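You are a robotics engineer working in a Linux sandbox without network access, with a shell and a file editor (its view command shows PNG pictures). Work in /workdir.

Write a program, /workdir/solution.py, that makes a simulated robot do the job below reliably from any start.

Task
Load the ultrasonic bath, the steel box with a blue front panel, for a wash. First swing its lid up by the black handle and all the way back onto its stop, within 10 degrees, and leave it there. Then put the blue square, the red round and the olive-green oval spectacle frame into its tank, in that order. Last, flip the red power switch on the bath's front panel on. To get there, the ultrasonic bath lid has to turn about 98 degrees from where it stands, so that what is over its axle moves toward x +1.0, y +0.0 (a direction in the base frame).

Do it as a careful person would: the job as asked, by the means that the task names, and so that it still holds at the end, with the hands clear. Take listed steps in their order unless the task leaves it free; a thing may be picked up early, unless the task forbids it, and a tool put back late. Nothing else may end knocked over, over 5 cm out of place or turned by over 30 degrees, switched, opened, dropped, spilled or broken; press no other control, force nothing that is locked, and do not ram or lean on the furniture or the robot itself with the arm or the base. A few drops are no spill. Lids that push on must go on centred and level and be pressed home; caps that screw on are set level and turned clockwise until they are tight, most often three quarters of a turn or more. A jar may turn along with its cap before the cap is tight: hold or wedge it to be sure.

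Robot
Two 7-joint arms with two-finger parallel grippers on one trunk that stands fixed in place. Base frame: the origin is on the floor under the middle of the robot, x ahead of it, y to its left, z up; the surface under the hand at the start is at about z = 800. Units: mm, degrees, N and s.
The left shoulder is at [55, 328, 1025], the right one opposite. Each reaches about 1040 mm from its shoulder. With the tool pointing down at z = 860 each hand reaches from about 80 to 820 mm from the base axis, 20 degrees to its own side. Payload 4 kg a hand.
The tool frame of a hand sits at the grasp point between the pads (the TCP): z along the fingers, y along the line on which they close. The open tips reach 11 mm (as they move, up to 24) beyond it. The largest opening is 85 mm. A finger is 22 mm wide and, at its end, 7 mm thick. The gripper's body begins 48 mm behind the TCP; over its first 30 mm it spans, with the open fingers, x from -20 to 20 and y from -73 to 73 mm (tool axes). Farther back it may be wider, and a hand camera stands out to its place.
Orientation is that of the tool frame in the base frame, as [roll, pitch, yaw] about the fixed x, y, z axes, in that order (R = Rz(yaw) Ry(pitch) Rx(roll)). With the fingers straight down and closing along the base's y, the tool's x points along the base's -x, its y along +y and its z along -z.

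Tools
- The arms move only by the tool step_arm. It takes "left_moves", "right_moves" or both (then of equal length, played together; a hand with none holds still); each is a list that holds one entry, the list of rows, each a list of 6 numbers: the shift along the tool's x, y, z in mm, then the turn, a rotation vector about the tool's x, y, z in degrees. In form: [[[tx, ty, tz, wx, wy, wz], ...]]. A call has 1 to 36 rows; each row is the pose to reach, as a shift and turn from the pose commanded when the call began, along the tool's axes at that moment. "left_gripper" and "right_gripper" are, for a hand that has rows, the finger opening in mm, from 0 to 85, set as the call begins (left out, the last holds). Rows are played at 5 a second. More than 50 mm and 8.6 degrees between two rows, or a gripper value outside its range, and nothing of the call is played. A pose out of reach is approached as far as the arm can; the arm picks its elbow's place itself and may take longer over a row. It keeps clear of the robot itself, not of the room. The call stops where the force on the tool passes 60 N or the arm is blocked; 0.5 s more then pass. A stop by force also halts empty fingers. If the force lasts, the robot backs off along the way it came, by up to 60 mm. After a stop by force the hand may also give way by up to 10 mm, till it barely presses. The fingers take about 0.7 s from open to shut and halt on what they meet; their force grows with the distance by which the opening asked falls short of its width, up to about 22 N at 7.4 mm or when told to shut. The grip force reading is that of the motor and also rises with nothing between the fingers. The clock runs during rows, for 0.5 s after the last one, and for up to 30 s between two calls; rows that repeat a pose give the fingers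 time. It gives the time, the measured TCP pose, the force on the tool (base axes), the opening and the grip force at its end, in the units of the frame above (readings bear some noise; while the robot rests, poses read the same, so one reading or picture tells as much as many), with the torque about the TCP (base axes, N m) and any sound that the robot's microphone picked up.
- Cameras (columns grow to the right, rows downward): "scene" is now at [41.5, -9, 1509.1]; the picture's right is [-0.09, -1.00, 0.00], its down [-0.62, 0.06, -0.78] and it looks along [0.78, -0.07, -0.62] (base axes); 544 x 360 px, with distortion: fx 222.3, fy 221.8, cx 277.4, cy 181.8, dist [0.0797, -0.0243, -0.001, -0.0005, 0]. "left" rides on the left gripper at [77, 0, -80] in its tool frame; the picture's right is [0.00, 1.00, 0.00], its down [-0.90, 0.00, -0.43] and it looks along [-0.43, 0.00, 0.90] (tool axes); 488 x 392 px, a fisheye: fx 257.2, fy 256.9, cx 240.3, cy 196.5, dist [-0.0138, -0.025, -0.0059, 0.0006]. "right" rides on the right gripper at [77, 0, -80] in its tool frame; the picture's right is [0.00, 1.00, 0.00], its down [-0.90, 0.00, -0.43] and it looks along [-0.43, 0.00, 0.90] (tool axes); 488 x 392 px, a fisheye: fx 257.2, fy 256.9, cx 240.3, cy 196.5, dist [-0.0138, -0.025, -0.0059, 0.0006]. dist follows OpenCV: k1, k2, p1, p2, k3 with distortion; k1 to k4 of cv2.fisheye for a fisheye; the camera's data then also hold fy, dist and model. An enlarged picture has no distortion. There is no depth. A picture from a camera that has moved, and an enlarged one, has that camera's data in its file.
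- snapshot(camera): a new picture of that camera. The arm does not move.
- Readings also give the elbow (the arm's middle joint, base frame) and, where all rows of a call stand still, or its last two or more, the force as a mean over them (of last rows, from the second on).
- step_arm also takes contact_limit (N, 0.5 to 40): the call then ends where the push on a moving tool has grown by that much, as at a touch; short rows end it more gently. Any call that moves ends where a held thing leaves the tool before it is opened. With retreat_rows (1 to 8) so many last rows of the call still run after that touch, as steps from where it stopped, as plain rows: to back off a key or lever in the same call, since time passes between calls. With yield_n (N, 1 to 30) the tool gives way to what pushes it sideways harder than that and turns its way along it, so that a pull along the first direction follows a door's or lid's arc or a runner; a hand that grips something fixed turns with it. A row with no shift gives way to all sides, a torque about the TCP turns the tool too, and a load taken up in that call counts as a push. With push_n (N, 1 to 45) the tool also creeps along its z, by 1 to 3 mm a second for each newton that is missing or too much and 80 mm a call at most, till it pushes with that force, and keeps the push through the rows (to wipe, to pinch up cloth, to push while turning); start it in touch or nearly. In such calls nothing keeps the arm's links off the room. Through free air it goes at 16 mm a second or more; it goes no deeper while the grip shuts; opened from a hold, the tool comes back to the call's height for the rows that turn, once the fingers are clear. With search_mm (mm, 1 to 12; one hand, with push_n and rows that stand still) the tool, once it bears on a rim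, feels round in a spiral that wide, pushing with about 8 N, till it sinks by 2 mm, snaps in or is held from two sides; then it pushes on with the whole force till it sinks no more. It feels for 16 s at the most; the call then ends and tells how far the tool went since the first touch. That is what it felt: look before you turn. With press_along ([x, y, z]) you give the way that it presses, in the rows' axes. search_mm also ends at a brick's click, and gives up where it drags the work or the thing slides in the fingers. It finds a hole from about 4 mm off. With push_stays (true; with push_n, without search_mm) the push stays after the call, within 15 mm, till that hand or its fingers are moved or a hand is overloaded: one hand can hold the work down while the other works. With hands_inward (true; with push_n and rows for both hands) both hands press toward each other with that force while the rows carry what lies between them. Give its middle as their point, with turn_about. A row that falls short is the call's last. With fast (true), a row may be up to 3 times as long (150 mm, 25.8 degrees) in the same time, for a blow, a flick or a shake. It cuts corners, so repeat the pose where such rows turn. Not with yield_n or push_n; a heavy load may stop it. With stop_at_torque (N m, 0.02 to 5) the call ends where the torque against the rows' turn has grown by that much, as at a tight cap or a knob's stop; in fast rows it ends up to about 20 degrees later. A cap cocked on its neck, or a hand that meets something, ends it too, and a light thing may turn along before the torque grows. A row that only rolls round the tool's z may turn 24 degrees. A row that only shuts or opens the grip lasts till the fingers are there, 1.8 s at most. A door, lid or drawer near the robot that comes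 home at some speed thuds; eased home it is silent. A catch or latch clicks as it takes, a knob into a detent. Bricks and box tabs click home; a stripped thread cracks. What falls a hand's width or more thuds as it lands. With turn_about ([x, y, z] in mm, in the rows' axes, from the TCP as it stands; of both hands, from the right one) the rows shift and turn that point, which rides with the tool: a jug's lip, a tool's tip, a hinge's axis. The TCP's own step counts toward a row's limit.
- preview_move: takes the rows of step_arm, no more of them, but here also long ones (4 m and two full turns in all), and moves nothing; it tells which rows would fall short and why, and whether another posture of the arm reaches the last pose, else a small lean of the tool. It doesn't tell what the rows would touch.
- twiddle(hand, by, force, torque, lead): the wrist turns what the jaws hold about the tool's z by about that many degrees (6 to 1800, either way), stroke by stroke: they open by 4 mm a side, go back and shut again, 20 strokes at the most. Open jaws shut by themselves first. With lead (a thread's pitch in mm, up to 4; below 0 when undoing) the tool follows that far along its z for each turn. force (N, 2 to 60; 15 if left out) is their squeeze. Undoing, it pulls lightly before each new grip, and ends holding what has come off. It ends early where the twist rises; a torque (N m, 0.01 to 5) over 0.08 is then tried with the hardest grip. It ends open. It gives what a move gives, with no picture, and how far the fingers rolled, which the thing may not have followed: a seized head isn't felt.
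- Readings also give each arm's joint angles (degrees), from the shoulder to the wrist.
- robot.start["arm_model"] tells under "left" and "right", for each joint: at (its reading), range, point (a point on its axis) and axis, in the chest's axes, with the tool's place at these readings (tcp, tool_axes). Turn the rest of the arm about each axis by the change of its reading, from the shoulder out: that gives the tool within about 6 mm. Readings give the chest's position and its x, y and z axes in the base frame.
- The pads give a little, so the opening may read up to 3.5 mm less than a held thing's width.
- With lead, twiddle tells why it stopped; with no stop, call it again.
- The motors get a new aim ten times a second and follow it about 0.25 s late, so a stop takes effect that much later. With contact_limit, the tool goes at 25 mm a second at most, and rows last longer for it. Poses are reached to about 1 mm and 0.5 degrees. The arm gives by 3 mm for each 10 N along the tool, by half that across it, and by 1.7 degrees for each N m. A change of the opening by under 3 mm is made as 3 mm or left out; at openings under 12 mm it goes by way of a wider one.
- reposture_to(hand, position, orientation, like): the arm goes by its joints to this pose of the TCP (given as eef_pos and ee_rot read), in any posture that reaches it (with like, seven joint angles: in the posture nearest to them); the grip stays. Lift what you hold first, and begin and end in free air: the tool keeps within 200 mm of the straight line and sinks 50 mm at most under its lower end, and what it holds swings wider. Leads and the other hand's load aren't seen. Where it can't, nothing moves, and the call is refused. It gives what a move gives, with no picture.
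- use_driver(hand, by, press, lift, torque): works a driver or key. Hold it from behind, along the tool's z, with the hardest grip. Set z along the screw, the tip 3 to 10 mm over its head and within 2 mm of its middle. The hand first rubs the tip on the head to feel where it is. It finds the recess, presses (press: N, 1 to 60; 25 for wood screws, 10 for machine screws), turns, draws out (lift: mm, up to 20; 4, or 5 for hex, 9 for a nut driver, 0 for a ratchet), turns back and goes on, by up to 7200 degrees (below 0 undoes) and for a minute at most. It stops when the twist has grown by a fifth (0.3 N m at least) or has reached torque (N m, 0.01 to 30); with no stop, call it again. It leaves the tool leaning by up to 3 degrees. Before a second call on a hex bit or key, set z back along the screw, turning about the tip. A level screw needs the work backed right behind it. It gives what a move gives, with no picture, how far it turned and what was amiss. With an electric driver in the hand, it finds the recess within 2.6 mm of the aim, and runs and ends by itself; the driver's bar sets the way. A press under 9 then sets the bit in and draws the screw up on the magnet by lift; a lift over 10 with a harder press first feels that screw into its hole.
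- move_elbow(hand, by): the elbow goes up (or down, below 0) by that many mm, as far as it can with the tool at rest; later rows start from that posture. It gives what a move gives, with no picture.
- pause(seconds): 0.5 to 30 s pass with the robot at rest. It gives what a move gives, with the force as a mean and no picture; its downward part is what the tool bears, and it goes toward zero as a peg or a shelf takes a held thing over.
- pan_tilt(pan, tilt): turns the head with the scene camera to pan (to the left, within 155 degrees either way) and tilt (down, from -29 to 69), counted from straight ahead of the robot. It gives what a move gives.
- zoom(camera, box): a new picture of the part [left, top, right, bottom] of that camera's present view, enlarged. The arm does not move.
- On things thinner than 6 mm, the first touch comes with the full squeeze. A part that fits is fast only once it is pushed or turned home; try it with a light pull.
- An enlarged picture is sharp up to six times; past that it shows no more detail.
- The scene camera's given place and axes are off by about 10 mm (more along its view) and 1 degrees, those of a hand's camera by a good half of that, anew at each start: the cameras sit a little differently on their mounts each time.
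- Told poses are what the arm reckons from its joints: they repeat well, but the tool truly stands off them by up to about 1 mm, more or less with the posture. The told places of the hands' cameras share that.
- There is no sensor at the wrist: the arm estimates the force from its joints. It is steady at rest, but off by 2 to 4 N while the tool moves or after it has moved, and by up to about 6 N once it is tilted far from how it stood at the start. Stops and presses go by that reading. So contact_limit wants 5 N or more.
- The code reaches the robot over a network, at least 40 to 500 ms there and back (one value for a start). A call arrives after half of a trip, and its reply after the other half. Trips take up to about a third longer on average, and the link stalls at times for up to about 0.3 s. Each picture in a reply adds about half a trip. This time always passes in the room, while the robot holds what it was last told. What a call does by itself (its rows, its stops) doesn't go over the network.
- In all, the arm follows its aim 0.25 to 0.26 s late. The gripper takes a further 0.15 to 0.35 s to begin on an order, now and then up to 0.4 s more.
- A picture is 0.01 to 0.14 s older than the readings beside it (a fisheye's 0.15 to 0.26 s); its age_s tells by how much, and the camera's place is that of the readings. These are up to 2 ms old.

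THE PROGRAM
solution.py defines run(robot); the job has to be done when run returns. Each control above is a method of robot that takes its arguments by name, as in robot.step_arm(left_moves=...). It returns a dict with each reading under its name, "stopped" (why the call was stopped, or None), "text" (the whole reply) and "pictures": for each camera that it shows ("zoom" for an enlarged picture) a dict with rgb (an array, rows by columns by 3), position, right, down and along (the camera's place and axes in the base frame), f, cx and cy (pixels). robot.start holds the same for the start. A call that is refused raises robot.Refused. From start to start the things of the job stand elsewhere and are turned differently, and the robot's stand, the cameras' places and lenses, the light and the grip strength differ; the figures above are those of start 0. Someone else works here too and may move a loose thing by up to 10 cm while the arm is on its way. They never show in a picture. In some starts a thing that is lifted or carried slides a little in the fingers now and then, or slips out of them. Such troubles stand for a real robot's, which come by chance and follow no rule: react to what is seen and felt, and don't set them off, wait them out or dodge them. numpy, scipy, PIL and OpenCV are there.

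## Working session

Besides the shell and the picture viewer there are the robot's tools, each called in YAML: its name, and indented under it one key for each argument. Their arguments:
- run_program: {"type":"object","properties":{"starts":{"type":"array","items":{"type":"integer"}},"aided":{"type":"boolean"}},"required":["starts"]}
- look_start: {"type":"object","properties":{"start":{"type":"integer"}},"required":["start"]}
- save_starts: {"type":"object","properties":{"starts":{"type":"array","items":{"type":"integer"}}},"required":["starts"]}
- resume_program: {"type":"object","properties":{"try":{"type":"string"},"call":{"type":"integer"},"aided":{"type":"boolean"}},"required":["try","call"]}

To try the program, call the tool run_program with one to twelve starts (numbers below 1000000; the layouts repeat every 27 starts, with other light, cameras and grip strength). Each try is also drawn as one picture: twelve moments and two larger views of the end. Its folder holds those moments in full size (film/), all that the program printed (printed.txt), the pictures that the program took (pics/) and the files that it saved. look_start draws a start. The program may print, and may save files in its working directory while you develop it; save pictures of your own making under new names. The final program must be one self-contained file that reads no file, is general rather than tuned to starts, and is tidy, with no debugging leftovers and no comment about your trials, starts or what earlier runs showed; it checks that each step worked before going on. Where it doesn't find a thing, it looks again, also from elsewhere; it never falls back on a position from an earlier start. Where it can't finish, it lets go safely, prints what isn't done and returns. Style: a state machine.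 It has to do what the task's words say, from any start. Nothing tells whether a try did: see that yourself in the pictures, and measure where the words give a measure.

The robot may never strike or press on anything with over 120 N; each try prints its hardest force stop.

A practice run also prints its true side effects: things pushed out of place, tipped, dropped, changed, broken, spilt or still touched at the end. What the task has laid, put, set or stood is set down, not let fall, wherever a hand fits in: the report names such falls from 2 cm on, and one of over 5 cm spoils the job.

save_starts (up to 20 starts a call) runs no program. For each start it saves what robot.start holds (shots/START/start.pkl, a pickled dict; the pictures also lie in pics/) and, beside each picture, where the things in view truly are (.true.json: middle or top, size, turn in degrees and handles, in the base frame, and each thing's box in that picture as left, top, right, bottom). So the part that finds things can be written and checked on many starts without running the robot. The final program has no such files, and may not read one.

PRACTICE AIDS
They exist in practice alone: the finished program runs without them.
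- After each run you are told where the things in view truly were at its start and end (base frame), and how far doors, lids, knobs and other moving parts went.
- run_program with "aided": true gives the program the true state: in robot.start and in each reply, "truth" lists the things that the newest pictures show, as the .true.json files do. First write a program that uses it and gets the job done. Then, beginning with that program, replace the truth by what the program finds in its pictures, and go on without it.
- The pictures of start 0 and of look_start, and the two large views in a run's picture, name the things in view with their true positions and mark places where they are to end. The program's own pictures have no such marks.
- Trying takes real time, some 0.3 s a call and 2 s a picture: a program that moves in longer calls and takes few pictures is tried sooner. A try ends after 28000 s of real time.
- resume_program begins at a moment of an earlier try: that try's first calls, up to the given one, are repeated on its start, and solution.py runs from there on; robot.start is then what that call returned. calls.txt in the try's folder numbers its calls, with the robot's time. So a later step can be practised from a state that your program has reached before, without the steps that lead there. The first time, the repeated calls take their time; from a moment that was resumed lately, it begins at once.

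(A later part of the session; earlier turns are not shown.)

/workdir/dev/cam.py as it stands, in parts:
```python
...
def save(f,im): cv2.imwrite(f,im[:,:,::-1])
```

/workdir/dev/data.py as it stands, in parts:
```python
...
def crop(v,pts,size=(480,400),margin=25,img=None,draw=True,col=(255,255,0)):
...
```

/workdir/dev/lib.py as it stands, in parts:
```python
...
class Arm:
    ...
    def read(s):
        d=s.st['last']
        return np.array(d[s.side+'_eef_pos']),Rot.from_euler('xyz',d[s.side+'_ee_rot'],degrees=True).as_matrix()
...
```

View /tmp/v.png

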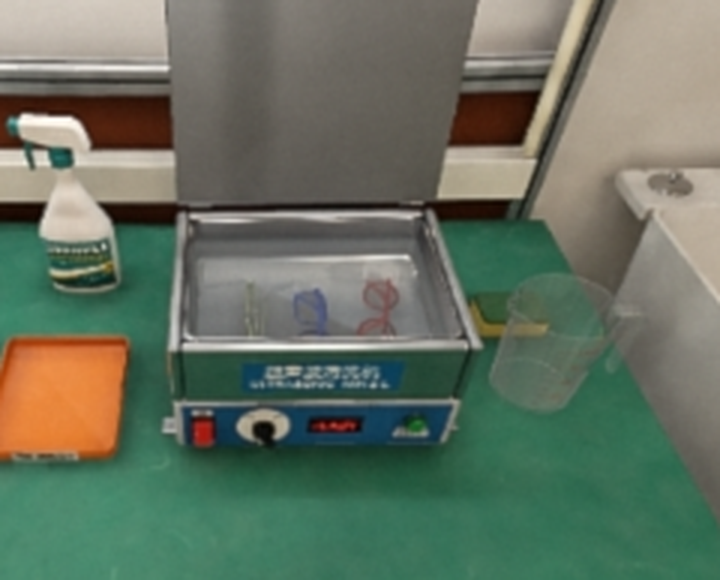

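run_program:
  starts: [123456,234568,345679,456790,567901,679012,790123,901234,112233,223347,334455,445568]
  aided: false

```text
start 123456: the program ran to its end; ended at 282 s after 122 calls; force stops 0; side effects: none; picture: runs/023_start123456/film.png
truly, at the start (base frame, mm): ultrasonic bath lid middle [613.0, -200.0, 985.0], turned to -0.0 degrees (shut 0.0, open 98.0); square spectacle frame middle [307.0, 130.0, 825.0], turned -90.0 degrees; round spectacle frame middle [367.0, 130.0, 827.0], turned -90.0 degrees; oval spectacle frame middle [428.0, 130.0, 824.0], turned -90.0 degrees; ultrasonic bath power switch middle [476.0, -65.0, 845.0], turned to -0.0 degrees (shut 0.0, open 20.0); ultrasonic bath start button middle [478.0, -320.0, 856.0], slid to -0.0 (shut 0.0, open 4.0); measuring jug middle [361.0, -520.0, 872.0], turned -90.0 degrees; blow-off stand air button middle [585.0, 300.0, 846.0], slid to -0.0 (shut 0.0, open 4.0); ultrasonic bath timer middle [473.0, -138.0, 847.0], turned to 0.0 degrees (shut 0.0, open 90.0); left temple middle [382.0, 133.0, 830.0], turned to 8.0 degrees (shut 8.0, open 90.0); left temple middle [322.0, 133.0, 830.0], turned to 8.0 degrees (shut 8.0, open 90.0); right temple middle [373.0, 126.0, 830.0], turned to 0.0 degrees (shut 0.0, open 90.0); left temple middle [443.0, 133.0, 829.0], turned to 8.0 degrees (shut 8.0, open 90.0); right temple middle [433.0, 126.0, 829.0], turned to -0.0 degrees (shut 0.0, open 90.0); right temple middle [313.0, 126.0, 830.0], turned to 0.0 degrees (shut 0.0, open 90.0); unwashed dish middle [341.0, 130.0, 811.0], turned -90.0 degrees
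truly, at the end (base frame, mm): ultrasonic bath lid middle [763.0, -200.0, 1121.0], turned to 98.0 degrees (shut 0.0, open 98.0); square spectacle frame middle [607.0, -269.0, 915.0], turned -177.0 degrees; ultrasonic tank middle [615.0, -200.0, 934.0], turned -90.0 degrees; round spectacle frame middle [608.0, -197.0, 917.0], turned -174.0 degrees; oval spectacle frame middle [610.0, -126.0, 914.0], turned -174.0 degrees; ultrasonic bath power switch middle [476.0, -65.0, 847.0], turned to 20.0 degrees (shut 0.0, open 20.0); measuring jug middle [361.0, -520.0, 872.0], turned -90.0 degrees; ultrasonic bath start button middle [478.0, -320.0, 856.0], slid to -0.0 (shut 0.0, open 4.0); left temple middle [611.0, -283.0, 920.0], turned to 8.0 degrees (shut 8.0, open 90.0); right temple middle [604.0, -274.0, 920.0], turned to 0.0 degrees (shut 0.0, open 90.0); plano lens blank middle [325.0, 720.0, 804.0], turned 90.0 degrees; blow-off stand air button middle [585.0, 300.0, 846.0], slid to -0.0 (shut 0.0, open 4.0); left temple middle [613.0, -212.0, 920.0], turned to 8.0 degrees (shut 8.0, open 90.0); right temple middle [605.0, -203.0, 920.0], turned to 0.0 degrees (shut 0.0, open 90.0); sponge middle [715.0, -510.0, 816.0]
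truly, parts that move: ultrasonic bath lid turns from 0 (shut) to 98 (open) degrees: -0 at the start, -0 to 98 on the way, 98 at the end; ultrasonic bath power switch turns from 0 (shut) to 20 (open) degrees: -0 at the start, -0 to 20 on the way, 20 at the end; ultrasonic bath start button slides from 0 (shut) to 4 (open) mm: -0 at the start, -0 to -0 on the way, -0 at the end; blow-off stand air button slides from 0 (shut) to 4 (open) mm: -0 at the start, -0 to -0 on the way, -0 at the end; ultrasonic bath timer turns from 0 (shut) to 90 (open) degrees: 0 at the start, 0 to 0 on the way, 0 at the end; left temple turns from 8 (shut) to 90 (open) degrees: 8 at the start, 8 to 8 on the way, 8 at the end; left temple turns from 8 (shut) to 90 (open) degrees: 8 at the start, 8 to 8 on the way, 8 at the end; right temple turns from 0 (shut) to 90 (open) degrees: 0 at the start, 0 to 0 on the way, 0 at the end
Done.

start 234568: the program ran to its end; ended at 260 s after 124 calls; force stops 0; side effects: none; picture: runs/023_start234568/film.png
truly, at the start (base frame, mm): ultrasonic bath lid middle [613.0, -150.0, 985.0], turned to -0.0 degrees (shut 0.0, open 98.0); square spectacle frame middle [527.0, 180.0, 825.0], turned -90.0 degrees; round spectacle frame middle [587.0, 180.0, 827.0], turned -90.0 degrees; oval spectacle frame middle [648.0, 180.0, 824.0], turned -90.0 degrees; ultrasonic bath power switch middle [476.0, -15.0, 845.0], turned to -0.0 degrees (shut 0.0, open 20.0); ultrasonic bath start button middle [478.0, -270.0, 856.0], slid to -0.0 (shut 0.0, open 4.0); blow-off stand air button middle [585.0, 350.0, 846.0], slid to -0.0 (shut 0.0, open 4.0); measuring jug middle [581.0, -470.0, 872.0], turned -90.0 degrees; right temple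 middle [533.0, 176.0, 830.0], turned to 0.0 degrees (shut 0.0, open 90.0); left temple middle [542.0, 183.0, 830.0], turned to 8.0 degrees (shut 8.0, open 90.0); ultrasonic bath timer middle [473.0, -88.0, 847.0], turned to 0.0 degrees (shut 0.0, open 90.0); unwashed dish middle [561.0, 180.0, 811.0], turned -90.0 degrees; left temple middle [602.0, 183.0, 830.0], turned to 8.0 degrees (shut 8.0, open 90.0); right temple middle [653.0, 176.0, 829.0], turned to -0.0 degrees (shut 0.0, open 90.0); left temple middle [663.0, 183.0, 829.0], turned to 8.0 degrees (shut 8.0, open 90.0)
truly, at the end (base frame, mm): ultrasonic bath lid middle [763.0, -150.0, 1121.0], turned to 98.0 degrees (shut 0.0, open 98.0); ultrasonic tank middle [615.0, -150.0, 934.0], turned -90.0 degrees; ultrasonic bath power switch middle [476.0, -15.0, 847.0], turned to 20.0 degrees (shut 0.0, open 20.0); measuring jug middle [581.0, -470.0, 872.0], turned -90.0 degrees; blow-off stand air button middle [585.0, 350.0, 846.0], slid to -0.0 (shut 0.0, open 4.0); ultrasonic bath start button middle [478.0, -270.0, 856.0], slid to -0.0 (shut 0.0, open 4.0); plano lens blank middle [325.0, 770.0, 804.0], turned 90.0 degrees; sponge middle [715.0, -460.0, 816.0]
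truly, parts that move: ultrasonic bath lid turns from 0 (shut) to 98 (open) degrees: -0 at the start, -0 to 98 on the way, 98 at the end; ultrasonic bath power switch turns from 0 (shut) to 20 (open) degrees: -0 at the start, -0 to 20 on the way, 20 at the end; ultrasonic bath start button slides from 0 (shut) to 4 (open) mm: -0 at the start, -0 to -0 on the way, -0 at the end; blow-off stand air button slides from 0 (shut) to 4 (open) mm: -0 at the start, -0 to -0 on the way, -0 at the end; right temple turns from 0 (shut) to 90 (open) degrees: 0 at the start, 0 to 0 on the way, 0 at the end; left temple turns from 8 (shut) to 90 (open) degrees: 8 at the start, 8 to 8 on the way, 8 at the end; ultrasonic bath timer turns from 0 (shut) to 90 (open) degrees: 0 at the start, 0 to 0 on the way, 0 at the end; left temple turns from 8 (shut) to 90 (open) degrees: 8 at the start, 8 to 8 on the way, 8 at the end
Done.

start 345679: the program ran to its end; ended at 247 s after 124 calls; force stops 0; side effects: none; picture: runs/023_start345679/film.png
truly, at the start (base frame, mm): ultrasonic bath lid middle [613.0, -100.0, 985.0], turned to -0.0 degrees (shut 0.0, open 98.0); square spectacle frame middle [453.0, 230.0, 825.0], turned -90.0 degrees; round spectacle frame middle [513.0, 230.0, 827.0], turned -90.0 degrees; oval spectacle frame middle [574.0, 230.0, 824.0], turned -90.0 degrees; ultrasonic bath power switch middle [476.0, 35.0, 845.0], turned to -0.0 degrees (shut 0.0, open 20.0); measuring jug middle [507.0, -420.0, 872.0], turned -90.0 degrees; ultrasonic bath start button middle [478.0, -220.0, 856.0], slid to -0.0 (shut 0.0, open 4.0); right temple middle [459.0, 226.0, 830.0], turned to 0.0 degrees (shut 0.0, open 90.0); left temple middle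 [468.0, 233.0, 830.0], turned to 8.0 degrees (shut 8.0, open 90.0); right temple middle [519.0, 226.0, 830.0], turned to 0.0 degrees (shut 0.0, open 90.0); left temple middle [528.0, 233.0, 830.0], turned to 8.0 degrees (shut 8.0, open 90.0); blow-off stand air button middle [585.0, 400.0, 846.0], slid to -0.0 (shut 0.0, open 4.0); unwashed dish middle [487.0, 230.0, 811.0], turned -90.0 degrees; right temple middle [579.0, 226.0, 829.0], turned to -0.0 degrees (shut 0.0, open 90.0); left temple middle [589.0, 233.0, 829.0], turned to 8.0 degrees (shut 8.0, open 90.0); ultrasonic bath timer middle [473.0, -38.0, 847.0], turned to 0.0 degrees (shut 0.0, open 90.0)
truly, at the end (base frame, mm): ultrasonic bath lid middle [763.0, -100.0, 1121.0], turned to 98.0 degrees (shut 0.0, open 98.0); ultrasonic tank middle [615.0, -100.0, 934.0], turned -90.0 degrees; ultrasonic bath power switch middle [476.0, 35.0, 847.0], turned to 20.0 degrees (shut 0.0, open 20.0); measuring jug middle [507.0, -420.0, 872.0], turned -90.0 degrees; blow-off stand air button middle [585.0, 400.0, 846.0], slid to -0.0 (shut 0.0, open 4.0); ultrasonic bath start button middle [478.0, -220.0, 856.0], slid to -0.0 (shut 0.0, open 4.0)
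truly, parts that move: ultrasonic bath lid turns from 0 (shut) to 98 (open) degrees: -0 at the start, -0 to 98 on the way, 98 at the end; ultrasonic bath power switch turns from 0 (shut) to 20 (open) degrees: -0 at the start, -0 to 20 on the way, 20 at the end; ultrasonic bath start button slides from 0 (shut) to 4 (open) mm: -0 at the start, -0 to -0 on the way, -0 at the end; right temple turns from 0 (shut) to 90 (open) degrees: 0 at the start, 0 to 0 on the way, 0 at the end; left temple turns from 8 (shut) to 90 (open) degrees: 8 at the start, 8 to 8 on the way, 8 at the end; right temple turns from 0 (shut) to 90 (open) degrees: 0 at the start, 0 to 0 on the way, 0 at the end; left temple turns from 8 (shut) to 90 (open) degrees: 8 at the start, 8 to 8 on the way, 8 at the end; blow-off stand air button slides from 0 (shut) to 4 (open) mm: -0 at the start, -0 to -0 on the way, -0 at the end
Done.

start 456790: the program ran to its end; ended at 290 s after 122 calls; force stops 0; side effects: none; picture: runs/023_start456790/film.png
truly, at the start (base frame, mm): ultrasonic bath lid middle [663.0, -250.0, 985.0], turned to -0.0 degrees (shut 0.0, open 98.0); square spectacle frame middle [476.0, 80.0, 825.0], turned -90.0 degrees; round spectacle frame middle [536.0, 80.0, 827.0], turned -90.0 degrees; oval spectacle frame middle [597.0, 80.0, 824.0], turned -90.0 degrees; ultrasonic bath power switch middle [526.0, -115.0, 845.0], turned to -0.0 degrees (shut 0.0, open 20.0); ultrasonic bath start button middle [528.0, -370.0, 856.0], slid to -0.0 (shut 0.0, open 4.0); ultrasonic bath timer middle [523.0, -188.0, 847.0], turned to 0.0 degrees (shut 0.0, open 90.0); measuring jug middle [530.0, -570.0, 872.0], turned -90.0 degrees; blow-off stand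 air button middle [635.0, 250.0, 846.0], slid to -0.0 (shut 0.0, open 4.0); left temple middle [491.0, 83.0, 830.0], turned to 8.0 degrees (shut 8.0, open 90.0); right temple middle [482.0, 76.0, 830.0], turned to 0.0 degrees (shut 0.0, open 90.0); left temple middle [551.0, 83.0, 830.0], turned to 8.0 degrees (shut 8.0, open 90.0); right temple middle [542.0, 76.0, 830.0], turned to 0.0 degrees (shut 0.0, open 90.0); unwashed dish middle [510.0, 80.0, 811.0], turned -90.0 degrees
truly, at the end (base frame, mm): ultrasonic bath lid middle [813.0, -250.0, 1121.0], turned to 98.0 degrees (shut 0.0, open 98.0); square spectacle frame middle [656.0, -317.0, 915.0], turned -176.0 degrees; ultrasonic tank middle [665.0, -250.0, 934.0], turned -90.0 degrees; round spectacle frame middle [656.0, -244.0, 917.0], turned -177.0 degrees; oval spectacle frame middle [655.0, -173.0, 914.0], turned -177.0 degrees; ultrasonic bath power switch middle [526.0, -115.0, 847.0], turned to 20.0 degrees (shut 0.0, open 20.0); measuring jug middle [530.0, -570.0, 872.0], turned -90.0 degrees; ultrasonic bath start button middle [528.0, -370.0, 856.0], slid to -0.0 (shut 0.0, open 4.0); plano lens blank middle [375.0, 670.0, 804.0], turned 90.0 degrees; left temple middle [660.0, -332.0, 920.0], turned to 8.0 degrees (shut 8.0, open 90.0); right temple middle [653.0, -322.0, 920.0], turned to 0.1 degrees (shut 0.0, open 90.0); left temple middle [660.0, -259.0, 920.0], turned to 8.0 degrees (shut 8.0, open 90.0); right temple middle [652.0, -250.0, 920.0], turned to 0.2 degrees (shut 0.0, open 90.0)
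truly, parts that move: ultrasonic bath lid turns from 0 (shut) to 98 (open) degrees: -0 at the start, -0 to 98 on the way, 98 at the end; ultrasonic bath power switch turns from 0 (shut) to 20 (open) degrees: -0 at the start, -0 to 20 on the way, 20 at the end; ultrasonic bath start button slides from 0 (shut) to 4 (open) mm: -0 at the start, -0 to -0 on the way, -0 at the end; ultrasonic bath timer turns from 0 (shut) to 90 (open) degrees: 0 at the start, 0 to 0 on the way, 0 at the end; blow-off stand air button slides from 0 (shut) to 4 (open) mm: -0 at the start, -0 to -0 on the way, -0 at the end; left temple turns from 8 (shut) to 90 (open) degrees: 8 at the start, 8 to 8 on the way, 8 at the end; right temple turns from 0 (shut) to 90 (open) degrees: 0 at the start, 0 to 0 on the way, 0 at the end; left temple turns from 8 (shut) to 90 (open) degrees: 8 at the start, 8 to 8 on the way, 8 at the end
Done.

start 567901: the program ran to its end; ended at 252 s after 123 calls; force stops 0; side effects: none; picture: runs/023_start567901/film.png
truly, at the start (base frame, mm): ultrasonic bath lid middle [613.0, -50.0, 985.0], turned to -0.0 degrees (shut 0.0, open 98.0); square spectacle frame middle [545.0, 280.0, 825.0], turned -90.0 degrees; round spectacle frame middle [605.0, 280.0, 827.0], turned -90.0 degrees; oval spectacle frame middle [666.0, 280.0, 824.0], turned -90.0 degrees; ultrasonic bath power switch middle [476.0, 85.0, 845.0], turned to -0.0 degrees (shut 0.0, open 20.0); ultrasonic bath start button middle [478.0, -170.0, 856.0], slid to -0.0 (shut 0.0, open 4.0); measuring jug middle [599.0, -370.0, 872.0], turned -90.0 degrees; right temple middle [551.0, 276.0, 830.0], turned to 0.0 degrees (shut 0.0, open 90.0); left temple middle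 [560.0, 283.0, 830.0], turned to 8.0 degrees (shut 8.0, open 90.0); blow-off stand air button middle [585.0, 450.0, 846.0], slid to -0.0 (shut 0.0, open 4.0); right temple middle [611.0, 276.0, 830.0], turned to 0.0 degrees (shut 0.0, open 90.0); unwashed dish middle [579.0, 280.0, 811.0], turned -90.0 degrees; left temple middle [620.0, 283.0, 830.0], turned to 8.0 degrees (shut 8.0, open 90.0); right temple middle [671.0, 276.0, 829.0], turned to -0.0 degrees (shut 0.0, open 90.0); left temple middle [681.0, 283.0, 829.0], turned to 8.0 degrees (shut 8.0, open 90.0); ultrasonic bath timer middle [473.0, 12.0, 847.0], turned to 0.0 degrees (shut 0.0, open 90.0)
truly, at the end (base frame, mm): ultrasonic bath lid middle [763.0, -50.0, 1121.0], turned to 98.0 degrees (shut 0.0, open 98.0); ultrasonic tank middle [615.0, -50.0, 934.0], turned -90.0 degrees; ultrasonic bath power switch middle [476.0, 85.0, 847.0], turned to 20.0 degrees (shut 0.0, open 20.0); blow-off stand air button middle [585.0, 450.0, 846.0], slid to -0.0 (shut 0.0, open 4.0); measuring jug middle [599.0, -370.0, 872.0], turned -90.0 degrees; unwashed dish middle [579.0, 280.0, 811.0], turned -90.0 degrees
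truly, parts that move: ultrasonic bath lid turns from 0 (shut) to 98 (open) degrees: -0 at the start, -0 to 98 on the way, 98 at the end; ultrasonic bath power switch turns from 0 (shut) to 20 (open) degrees: -0 at the start, -0 to 20 on the way, 20 at the end; ultrasonic bath start button slides from 0 (shut) to 4 (open) mm: -0 at the start, -0 to -0 on the way, -0 at the end; right temple turns from 0 (shut) to 90 (open) degrees: 0 at the start, 0 to 0 on the way, 0 at the end; left temple turns from 8 (shut) to 90 (open) degrees: 8 at the start, 8 to 8 on the way, 8 at the end; blow-off stand air button slides from 0 (shut) to 4 (open) mm: -0 at the start, -0 to -0 on the way, -0 at the end; right temple turns from 0 (shut) to 90 (open) degrees: 0 at the start, 0 to 0 on the way, 0 at the end; left temple turns from 8 (shut) to 90 (open) degrees: 8 at the start, 8 to 8 on the way, 8 at the end
Done.

start 679012: the program ran to its end; ended at 252 s after 124 calls; force stops 0; side effects: none; picture: runs/023_start679012/film.png
truly, at the start (base frame, mm): ultrasonic bath lid middle [663.0, -100.0, 985.0], turned to -0.0 degrees (shut 0.0, open 98.0); square spectacle frame middle [587.0, 230.0, 825.0], turned -90.0 degrees; round spectacle frame middle [647.0, 230.0, 827.0], turned -90.0 degrees; oval spectacle frame middle [708.0, 230.0, 824.0], turned -90.0 degrees; ultrasonic bath power switch middle [526.0, 35.0, 845.0], turned to -0.0 degrees (shut 0.0, open 20.0); ultrasonic bath start button middle [528.0, -220.0, 856.0], slid to -0.0 (shut 0.0, open 4.0); measuring jug middle [641.0, -420.0, 872.0], turned -90.0 degrees; right temple middle [593.0, 226.0, 830.0], turned to 0.0 degrees (shut 0.0, open 90.0); left temple middle [602.0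, 233.0, 830.0], turned to 8.0 degrees (shut 8.0, open 90.0); blow-off stand air button middle [635.0, 400.0, 846.0], slid to -0.0 (shut 0.0, open 4.0); unwashed dish middle [621.0, 230.0, 811.0], turned -90.0 degrees; right temple middle [653.0, 226.0, 830.0], turned to 0.0 degrees (shut 0.0, open 90.0); left temple middle [662.0, 233.0, 830.0], turned to 8.0 degrees (shut 8.0, open 90.0); ultrasonic bath timer middle [523.0, -38.0, 847.0], turned to 0.0 degrees (shut 0.0, open 90.0)
truly, at the end (base frame, mm): ultrasonic bath lid middle [813.0, -100.0, 1121.0], turned to 98.0 degrees (shut 0.0, open 98.0); ultrasonic tank middle [665.0, -100.0, 934.0], turned -90.0 degrees; ultrasonic bath power switch middle [526.0, 35.0, 847.0], turned to 20.0 degrees (shut 0.0, open 20.0); measuring jug middle [641.0, -420.0, 872.0], turned -90.0 degrees; blow-off stand air button middle [635.0, 400.0, 846.0], slid to -0.0 (shut 0.0, open 4.0); ultrasonic bath start button middle [528.0, -220.0, 856.0], slid to -0.0 (shut 0.0, open 4.0); plano lens blank middle [375.0, 820.0, 804.0], turned 90.0 degrees
truly, parts that move: ultrasonic bath lid turns from 0 (shut) to 98 (open) degrees: -0 at the start, -0 to 98 on the way, 98 at the end; ultrasonic bath power switch turns from 0 (shut) to 20 (open) degrees: -0 at the start, -0 to 20 on the way, 20 at the end; ultrasonic bath start button slides from 0 (shut) to 4 (open) mm: -0 at the start, -0 to -0 on the way, -0 at the end; right temple turns from 0 (shut) to 90 (open) degrees: 0 at the start, 0 to 0 on the way, 0 at the end; left temple turns from 8 (shut) to 90 (open) degrees: 8 at the start, 8 to 8 on the way, 8 at the end; blow-off stand air button slides from 0 (shut) to 4 (open) mm: -0 at the start, -0 to -0 on the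 way, -0 at the end; right temple turns from 0 (shut) to 90 (open) degrees: 0 at the start, 0 to 0 on the way, 0 at the end; left temple turns from 8 (shut) to 90 (open) degrees: 8 at the start, 8 to 8 on the way, 8 at the end
Done.

start 790123: the program ran to its end; ended at 247 s after 124 calls; force stops 0; side effects: none; picture: runs/023_start790123/film.png
truly, at the start (base frame, mm): ultrasonic bath lid middle [613.0, -200.0, 985.0], turned to -0.0 degrees (shut 0.0, open 98.0); square spectacle frame middle [381.0, 207.0, 825.0], turned -90.0 degrees; round spectacle frame middle [441.0, 207.0, 827.0], turned -90.0 degrees; oval spectacle frame middle [502.0, 207.0, 824.0], turned -90.0 degrees; ultrasonic bath power switch middle [476.0, -65.0, 845.0], turned to -0.0 degrees (shut 0.0, open 20.0); measuring jug middle [435.0, -443.0, 872.0], turned -90.0 degrees; ultrasonic bath start button middle [478.0, -320.0, 856.0], slid to -0.0 (shut 0.0, open 4.0); left temple middle [396.0, 210.0, 830.0], turned to 8.0 degrees (shut 8.0, open 90.0); right temple middle [387.0, 203.0, 830.0], turned to 0.0 degrees (shut 0.0, open 90.0); left temple middle [456.0, 210.0, 830.0], turned to 8.0 degrees (shut 8.0, open 90.0); right temple middle [447.0, 203.0, 830.0], turned to 0.0 degrees (shut 0.0, open 90.0); unwashed dish middle [415.0, 207.0, 811.0], turned -90.0 degrees; right temple middle [507.0, 203.0, 829.0], turned to -0.0 degrees (shut 0.0, open 90.0); left temple middle [517.0, 210.0, 829.0], turned to 8.0 degrees (shut 8.0, open 90.0); blow-off stand air button middle [585.0, 300.0, 846.0], slid to -0.0 (shut 0.0, open 4.0); ultrasonic bath timer middle [473.0, -138.0, 847.0], turned to 0.0 degrees (shut 0.0, open 90.0)
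truly, at the end (base frame, mm): ultrasonic bath lid middle [763.0, -200.0, 1121.0], turned to 98.0 degrees (shut 0.0, open 98.0); ultrasonic tank middle [615.0, -200.0, 934.0], turned -90.0 degrees; oval spectacle frame middle [608.0, -126.0, 914.0], turned -177.0 degrees; ultrasonic bath power switch middle [476.0, -65.0, 847.0], turned to 20.0 degrees (shut 0.0, open 20.0); measuring jug middle [435.0, -443.0, 872.0], turned -90.0 degrees; ultrasonic bath start button middle [478.0, -320.0, 856.0], slid to -0.0 (shut 0.0, open 4.0); plano lens blank middle [325.0, 720.0, 804.0], turned 90.0 degrees; blow-off stand air button middle [585.0, 300.0, 846.0], slid to -0.0 (shut 0.0, open 4.0); sponge middle [715.0, -510.0, 816.0]
truly, parts that move: ultrasonic bath lid turns from 0 (shut) to 98 (open) degrees: -0 at the start, -0 to 98 on the way, 98 at the end; ultrasonic bath power switch turns from 0 (shut) to 20 (open) degrees: -0 at the start, -0 to 20 on the way, 20 at the end; ultrasonic bath start button slides from 0 (shut) to 4 (open) mm: -0 at the start, -0 to -0 on the way, -0 at the end; left temple turns from 8 (shut) to 90 (open) degrees: 8 at the start, 8 to 8 on the way, 8 at the end; right temple turns from 0 (shut) to 90 (open) degrees: 0 at the start, 0 to 0 on the way, 0 at the end; left temple turns from 8 (shut) to 90 (open) degrees: 8 at the start, 8 to 8 on the way, 8 at the end; right temple turns from 0 (shut) to 90 (open) degrees: 0 at the start, 0 to 0 on the way, 0 at the end; right temple turns from 0 (shut) to 90 (open) degrees: -0 at the start, -0 to -0 on the way, -0 at the end
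Done.

start 901234: the program ran to its end; ended at 292 s after 122 calls; force stops 0; side effects: none; picture: runs/023_start901234/film.png
truly, at the start (base frame, mm): ultrasonic bath lid middle [663.0, -150.0, 985.0], turned to -0.0 degrees (shut 0.0, open 98.0); square spectacle frame middle [431.0, 219.0, 825.0], turned -90.0 degrees; round spectacle frame middle [491.0, 219.0, 827.0], turned -90.0 degrees; oval spectacle frame middle [552.0, 219.0, 824.0], turned -90.0 degrees; ultrasonic bath power switch middle [526.0, -15.0, 845.0], turned to -0.0 degrees (shut 0.0, open 20.0); measuring jug middle [485.0, -431.0, 872.0], turned -90.0 degrees; ultrasonic bath start button middle [528.0, -270.0, 856.0], slid to -0.0 (shut 0.0, open 4.0); left temple middle [446.0, 222.0, 830.0], turned to 8.0 degrees (shut 8.0, open 90.0); right temple middle [437.0, 215.0, 830.0], turned to 0.0 degrees (shut 0.0, open 90.0); right temple middle [497.0, 215.0, 830.0], turned to 0.0 degrees (shut 0.0, open 90.0); left temple middle [506.0, 222.0, 830.0], turned to 8.0 degrees (shut 8.0, open 90.0); unwashed dish middle [465.0, 219.0, 811.0], turned -90.0 degrees; right temple middle [557.0, 215.0, 829.0], turned to -0.0 degrees (shut 0.0, open 90.0); left temple middle [567.0, 222.0, 829.0], turned to 8.0 degrees (shut 8.0, open 90.0); blow-off stand air button middle [635.0, 350.0, 846.0], slid to -0.0 (shut 0.0, open 4.0); ultrasonic bath timer middle [523.0, -88.0, 847.0], turned to 0.0 degrees (shut 0.0, open 90.0)
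truly, at the end (base frame, mm): ultrasonic bath lid middle [813.0, -150.0, 1121.0], turned to 98.0 degrees (shut 0.0, open 98.0); square spectacle frame middle [656.0, -220.0, 915.0], turned -177.0 degrees; ultrasonic tank middle [665.0, -150.0, 934.0], turned -90.0 degrees; round spectacle frame middle [656.0, -147.0, 917.0], turned -178.0 degrees; oval spectacle frame middle [656.0, -78.0, 914.0], turned -177.0 degrees; ultrasonic bath power switch middle [526.0, -15.0, 847.0], turned to 20.0 degrees (shut 0.0, open 20.0); measuring jug middle [485.0, -431.0, 872.0], turned -90.0 degrees; ultrasonic bath start button middle [528.0, -270.0, 856.0], slid to -0.0 (shut 0.0, open 4.0); blow-off stand air button middle [635.0, 350.0, 846.0], slid to -0.0 (shut 0.0, open 4.0); plano lens blank middle [375.0, 770.0, 804.0], turned 90.0 degrees; left temple middle [660.0, -235.0, 920.0], turned to 8.0 degrees (shut 8.0, open 90.0); right temple middle [652.0, -225.0, 920.0], turned to 0.0 degrees (shut 0.0, open 90.0)
truly, parts that move: ultrasonic bath lid turns from 0 (shut) to 98 (open) degrees: -0 at the start, -0 to 98 on the way, 98 at the end; ultrasonic bath power switch turns from 0 (shut) to 20 (open) degrees: -0 at the start, -0 to 20 on the way, 20 at the end; ultrasonic bath start button slides from 0 (shut) to 4 (open) mm: -0 at the start, -0 to -0 on the way, -0 at the end; left temple turns from 8 (shut) to 90 (open) degrees: 8 at the start, 8 to 8 on the way, 8 at the end; right temple turns from 0 (shut) to 90 (open) degrees: 0 at the start, 0 to 0 on the way, 0 at the end; right temple turns from 0 (shut) to 90 (open) degrees: 0 at the start, 0 to 0 on the way, 0 at the end; left temple turns from 8 (shut) to 90 (open) degrees: 8 at the start, 8 to 8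 on the way, 8 at the end; right temple turns from 0 (shut) to 90 (open) degrees: -0 at the start, -0 to -0 on the way, -0 at the end
Done.

start 112233: the program ran to its end; ended at 272 s after 122 calls; force stops 0; side effects: none; picture: runs/023_start112233/film.png
truly, at the start (base frame, mm): ultrasonic bath lid middle [663.0, -200.0, 985.0], turned to -0.0 degrees (shut 0.0, open 98.0); square spectacle frame middle [507.0, 130.0, 825.0], turned -90.0 degrees; round spectacle frame middle [567.0, 130.0, 827.0], turned -90.0 degrees; oval spectacle frame middle [628.0, 130.0, 824.0], turned -90.0 degrees; ultrasonic bath power switch middle [526.0, -65.0, 845.0], turned to -0.0 degrees (shut 0.0, open 20.0); ultrasonic bath start button middle [528.0, -320.0, 856.0], slid to -0.0 (shut 0.0, open 4.0); measuring jug middle [561.0, -520.0, 872.0], turned -90.0 degrees; ultrasonic bath timer middle [523.0, -138.0, 847.0], turned to 0.0 degrees (shut 0.0, open 90.0); blow-off stand air button middle [635.0, 300.0, 846.0], slid to -0.0 (shut 0.0, open 4.0); left temple middle [522.0, 133.0, 830.0], turned to 8.0 degrees (shut 8.0, open 90.0); right temple middle [513.0, 126.0, 830.0], turned to 0.0 degrees (shut 0.0, open 90.0); right temple middle [573.0, 126.0, 830.0], turned to 0.0 degrees (shut 0.0, open 90.0); left temple middle [582.0, 133.0, 830.0], turned to 8.0 degrees (shut 8.0, open 90.0); unwashed dish middle [541.0, 130.0, 811.0], turned -90.0 degrees; right temple middle [633.0, 126.0, 829.0], turned to -0.0 degrees (shut 0.0, open 90.0)
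truly, at the end (base frame, mm): ultrasonic bath lid middle [813.0, -200.0, 1121.0], turned to 98.0 degrees (shut 0.0, open 98.0); square spectacle frame middle [656.0, -267.0, 915.0], turned -177.0 degrees; ultrasonic tank middle [665.0, -200.0, 934.0], turned -90.0 degrees; round spectacle frame middle [655.0, -194.0, 917.0], turned -177.0 degrees; oval spectacle frame middle [656.0, -127.0, 914.0], turned -177.0 degrees; ultrasonic bath power switch middle [526.0, -65.0, 847.0], turned to 20.0 degrees (shut 0.0, open 20.0); measuring jug middle [561.0, -520.0, 872.0], turned -90.0 degrees; ultrasonic bath start button middle [528.0, -320.0, 856.0], slid to -0.0 (shut 0.0, open 4.0); plano lens blank middle [375.0, 720.0, 804.0], turned 90.0 degrees; left temple middle [660.0, -282.0, 920.0], turned to 8.0 degrees (shut 8.0, open 90.0); right temple middle [653.0, -273.0, 920.0], turned to 0.0 degrees (shut 0.0, open 90.0); blow-off stand air button middle [635.0, 300.0, 846.0], slid to -0.0 (shut 0.0, open 4.0)
truly, parts that move: ultrasonic bath lid turns from 0 (shut) to 98 (open) degrees: -0 at the start, -0 to 98 on the way, 98 at the end; ultrasonic bath power switch turns from 0 (shut) to 20 (open) degrees: -0 at the start, -0 to 20 on the way, 20 at the end; ultrasonic bath start button slides from 0 (shut) to 4 (open) mm: -0 at the start, -0 to -0 on the way, -0 at the end; ultrasonic bath timer turns from 0 (shut) to 90 (open) degrees: 0 at the start, 0 to 0 on the way, 0 at the end; blow-off stand air button slides from 0 (shut) to 4 (open) mm: -0 at the start, -0 to -0 on the way, -0 at the end; left temple turns from 8 (shut) to 90 (open) degrees: 8 at the start, 8 to 8 on the way, 8 at the end; right temple turns from 0 (shut) to 90 (open) degrees: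 0 at the start, 0 to 0 on the way, 0 at the end; right temple turns from 0 (shut) to 90 (open) degrees: 0 at the start, 0 to 0 on the way, 0 at the end
Done.

start 223347: the program ran to its end; ended at 255 s after 124 calls; force stops 0; side effects: none; picture: runs/023_start223347/film.png
truly, at the start (base frame, mm): ultrasonic bath lid middle [663.0, -50.0, 985.0], turned to -0.0 degrees (shut 0.0, open 98.0); square spectacle frame middle [334.0, 280.0, 825.0], turned -90.0 degrees; round spectacle frame middle [394.0, 280.0, 827.0], turned -90.0 degrees; oval spectacle frame middle [455.0, 280.0, 824.0], turned -90.0 degrees; ultrasonic bath power switch middle [526.0, 85.0, 845.0], turned to -0.0 degrees (shut 0.0, open 20.0); measuring jug middle [388.0, -370.0, 872.0], turned -90.0 degrees; left temple middle [349.0, 283.0, 830.0], turned to 8.0 degrees (shut 8.0, open 90.0); left temple middle [409.0, 283.0, 830.0], turned to 8.0 degrees (shut 8.0, open 90.0); right temple middle [400.0, 276.0, 830.0], turned to 0.0 degrees (shut 0.0, open 90.0); right temple middle [340.0, 276.0, 830.0], turned to 0.0 degrees (shut 0.0, open 90.0); right temple middle [460.0, 276.0, 829.0], turned to -0.0 degrees (shut 0.0, open 90.0); left temple middle [470.0, 283.0, 829.0], turned to 8.0 degrees (shut 8.0, open 90.0); unwashed dish middle [368.0, 280.0, 811.0], turned -90.0 degrees; ultrasonic bath start button middle [528.0, -170.0, 856.0], slid to -0.0 (shut 0.0, open 4.0); blow-off stand air button middle [635.0, 450.0, 846.0], slid to -0.0 (shut 0.0, open 4.0)
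truly, at the end (base frame, mm): ultrasonic bath lid middle [813.0, -50.0, 1121.0], turned to 98.0 degrees (shut 0.0, open 98.0); ultrasonic tank middle [665.0, -50.0, 934.0], turned -90.0 degrees; ultrasonic bath power switch middle [526.0, 85.0, 847.0], turned to 20.0 degrees (shut 0.0, open 20.0); measuring jug middle [388.0, -370.0, 872.0], turned -90.0 degrees; blow-off stand air button middle [635.0, 450.0, 846.0], slid to -0.0 (shut 0.0, open 4.0); unwashed dish middle [368.0, 280.0, 811.0], turned -90.0 degrees
truly, parts that move: ultrasonic bath lid turns from 0 (shut) to 98 (open) degrees: -0 at the start, -0 to 98 on the way, 98 at the end; ultrasonic bath power switch turns from 0 (shut) to 20 (open) degrees: -0 at the start, -0 to 20 on the way, 20 at the end; left temple turns from 8 (shut) to 90 (open) degrees: 8 at the start, 8 to 8 on the way, 8 at the end; left temple turns from 8 (shut) to 90 (open) degrees: 8 at the start, 8 to 8 on the way, 8 at the end; right temple turns from 0 (shut) to 90 (open) degrees: 0 at the start, 0 to 0 on the way, 0 at the end; right temple turns from 0 (shut) to 90 (open) degrees: 0 at the start, 0 to 0 on the way, 0 at the end; right temple turns from 0 (shut) to 90 (open) degrees: -0 at the start, -0 to -0 on the way, -0 at the end; left temple turns from 8 (shut) to 90 (open) degrees: 8 at the start, 8 to 8 on the way, 8 at the end
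Done.

start 334455: the program ran to its end; ended at 274 s after 122 calls; force stops 0; side effects: none; picture: runs/023_start334455/film.png
truly, at the start (base frame, mm): ultrasonic bath lid middle [613.0, -100.0, 985.0], turned to -0.0 degrees (shut 0.0, open 98.0); square spectacle frame middle [339.0, 230.0, 825.0], turned -90.0 degrees; round spectacle frame middle [399.0, 230.0, 827.0], turned -90.0 degrees; oval spectacle frame middle [460.0, 230.0, 824.0], turned -90.0 degrees; ultrasonic bath power switch middle [476.0, 35.0, 845.0], turned to -0.0 degrees (shut 0.0, open 20.0); measuring jug middle [393.0, -420.0, 872.0], turned -90.0 degrees; ultrasonic bath start button middle [478.0, -220.0, 856.0], slid to -0.0 (shut 0.0, open 4.0); left temple middle [354.0, 233.0, 830.0], turned to 8.0 degrees (shut 8.0, open 90.0); left temple middle [414.0, 233.0, 830.0], turned to 8.0 degrees (shut 8.0, open 90.0); right temple middle [345.0, 226.0, 830.0], turned to 0.0 degrees (shut 0.0, open 90.0); right temple middle [405.0, 226.0, 830.0], turned to 0.0 degrees (shut 0.0, open 90.0); right temple middle [465.0, 226.0, 829.0], turned to -0.0 degrees (shut 0.0, open 90.0); left temple middle [475.0, 233.0, 829.0], turned to 8.0 degrees (shut 8.0, open 90.0); unwashed dish middle [373.0, 230.0, 811.0], turned -90.0 degrees; blow-off stand air button middle [585.0, 400.0, 846.0], slid to -0.0 (shut 0.0, open 4.0); ultrasonic bath timer middle [473.0, -38.0, 847.0], turned to 0.0 degrees (shut 0.0, open 90.0)
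truly, at the end (base frame, mm): ultrasonic bath lid middle [763.0, -100.0, 1121.0], turned to 98.0 degrees (shut 0.0, open 98.0); square spectacle frame middle [606.0, -169.0, 915.0], turned -176.0 degrees; ultrasonic tank middle [615.0, -100.0, 934.0], turned -90.0 degrees; round spectacle frame middle [606.0, -96.0, 917.0], turned -177.0 degrees; oval spectacle frame middle [607.0, -25.0, 914.0], turned -178.0 degrees; ultrasonic bath power switch middle [476.0, 35.0, 847.0], turned to 20.0 degrees (shut 0.0, open 20.0); measuring jug middle [393.0, -420.0, 872.0], turned -90.0 degrees; blow-off stand air button middle [585.0, 400.0, 846.0], slid to -0.0 (shut 0.0, open 4.0); ultrasonic bath start button middle [478.0, -220.0, 856.0], slid to -0.0 (shut 0.0, open 4.0)
truly, parts that move: ultrasonic bath lid turns from 0 (shut) to 98 (open) degrees: -0 at the start, -0 to 98 on the way, 98 at the end; ultrasonic bath power switch turns from 0 (shut) to 20 (open) degrees: -0 at the start, -0 to 20 on the way, 20 at the end; ultrasonic bath start button slides from 0 (shut) to 4 (open) mm: -0 at the start, -0 to -0 on the way, -0 at the end; left temple turns from 8 (shut) to 90 (open) degrees: 8 at the start, 8 to 8 on the way, 8 at the end; left temple turns from 8 (shut) to 90 (open) degrees: 8 at the start, 8 to 8 on the way, 8 at the end; right temple turns from 0 (shut) to 90 (open) degrees: 0 at the start, 0 to 0 on the way, 0 at the end; right temple turns from 0 (shut) to 90 (open) degrees: 0 at the start, 0 to 0 on the way, 0 at the end; right temple turns from 0 (shut) to 90 (open) degrees: -0 at the start, -0 to -0 on the way, -0 at the end
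Done.

start 445568: the program ran to its end; ended at 279 s after 124 calls; force stops 0; side effects: none; picture: runs/023_start445568/film.png
truly, at the start (base frame, mm): ultrasonic bath lid middle [613.0, -150.0, 985.0], turned to -0.0 degrees (shut 0.0, open 98.0); square spectacle frame middle [381.0, 281.0, 825.0], turned -90.0 degrees; round spectacle frame middle [441.0, 281.0, 827.0], turned -90.0 degrees; oval spectacle frame middle [501.0, 281.0, 824.0], turned -90.0 degrees; ultrasonic bath power switch middle [476.0, -15.0, 845.0], turned to -0.0 degrees (shut 0.0, open 20.0); measuring jug middle [435.0, -370.0, 872.0], turned -90.0 degrees; ultrasonic bath start button middle [478.0, -270.0, 856.0], slid to -0.0 (shut 0.0, open 4.0); left temple middle [396.0, 284.0, 830.0], turned to 8.0 degrees (shut 8.0, open 90.0); right temple middle [387.0, 277.0, 830.0], turned to 0.0 degrees (shut 0.0, open 90.0); right temple middle [447.0, 277.0, 830.0], turned to 0.0 degrees (shut 0.0, open 90.0); left temple middle [456.0, 284.0, 830.0], turned to 8.0 degrees (shut 8.0, open 90.0); unwashed dish middle [415.0, 281.0, 811.0], turned -90.0 degrees; right temple middle [506.0, 277.0, 829.0], turned to 0.0 degrees (shut 0.0, open 90.0); left temple middle [516.0, 284.0, 829.0], turned to 8.0 degrees (shut 8.0, open 90.0); blow-off stand air button middle [585.0, 350.0, 846.0], slid to -0.0 (shut 0.0, open 4.0); ultrasonic bath timer middle [473.0, -88.0, 847.0], turned to 0.0 degrees (shut 0.0, open 90.0)
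truly, at the end (base frame, mm): ultrasonic bath lid middle [763.0, -150.0, 1121.0], turned to 98.0 degrees (shut 0.0, open 98.0); ultrasonic tank middle [615.0, -150.0, 934.0], turned -90.0 degrees; ultrasonic bath power switch middle [476.0, -15.0, 847.0], turned to 20.0 degrees (shut 0.0, open 20.0); measuring jug middle [435.0, -370.0, 872.0], turned -90.0 degrees; blow-off stand air button middle [585.0, 350.0, 846.0], slid to -0.0 (shut 0.0, open 4.0); ultrasonic bath start button middle [478.0, -270.0, 856.0], slid to -0.0 (shut 0.0, open 4.0); unwashed dish middle [415.0, 281.0, 811.0], turned -90.0 degrees; plano lens blank middle [325.0, 770.0, 804.0], turned 90.0 degrees; sponge middle [715.0, -460.0, 816.0]
truly, parts that move: ultrasonic bath lid turns from 0 (shut) to 98 (open) degrees: -0 at the start, -0 to 98 on the way, 98 at the end; ultrasonic bath power switch turns from 0 (shut) to 20 (open) degrees: -0 at the start, -0 to 20 on the way, 20 at the end; ultrasonic bath start button slides from 0 (shut) to 4 (open) mm: -0 at the start, -0 to -0 on the way, -0 at the end; left temple turns from 8 (shut) to 90 (open) degrees: 8 at the start, 8 to 8 on the way, 8 at the end; right temple turns from 0 (shut) to 90 (open) degrees: 0 at the start, 0 to 0 on the way, 0 at the end; right temple turns from 0 (shut) to 90 (open) degrees: 0 at the start, 0 to 0 on the way, 0 at the end; left temple turns from 8 (shut) to 90 (open) degrees: 8 at the start, 8 to 8 on the way, 8 at the end; right temple turns from 0 (shut) to 90 (open) degrees: 0 at the start, 0 to 0 on the way, -0 at the end
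Done.
```

```bash
cd /workdir && cat src/*.py | cmp - solution.py && echo "solution.py is the clean build"; python - <<'E'
from PIL import Image,ImageDraw
import glob
runs=sorted(glob.glob('/workdir/runs/023_start*'))
a=Image.new('RGB',(1600,1080));b=Image.new('RGB',(1600,960))
for i,r in enumerate(runs):
    s=r.split('start')[-1]
    im=Image.open(sorted(glob.glob(r+'/pics/*scene.png'))[-1]).convert('RGB').crop((170,50,430,284)).resize((400,360),Image.LANCZOS);ImageDraw.Draw(im).text((4,4),s,fill='yellow');a.paste(im,((i%4)*400,(i//4)*360))
    h=sorted(glob.glob(r+'/pics/*left.png')+glob.glob(r+'/pics/*right.png'))[-2]
    im=Image.open(h).convert('RGB').resize((400,320),Image.LANCZOS);ImageDraw.Draw(im).text((4,4),s,fill='yellow');b.paste(im,((i%4)*400,(i//4)*320))
    print(s,repr(open(r+'/printed.txt').read()))
a.save('/tmp/a.png');b.save('/tmp/b.png')
E
```

```text
solution.py is the clean build
112233 'Done.\n'
123456 'Done.\n'
223347 'Done.\n'
234568 'Done.\n'
334455 'Done.\n'
345679 'Done.\n'
445568 'Done.\n'
456790 'Done.\n'
567901 'Done.\n'
679012 'Done.\n'
790123 'Done.\n'
901234 'Done.\n'
```

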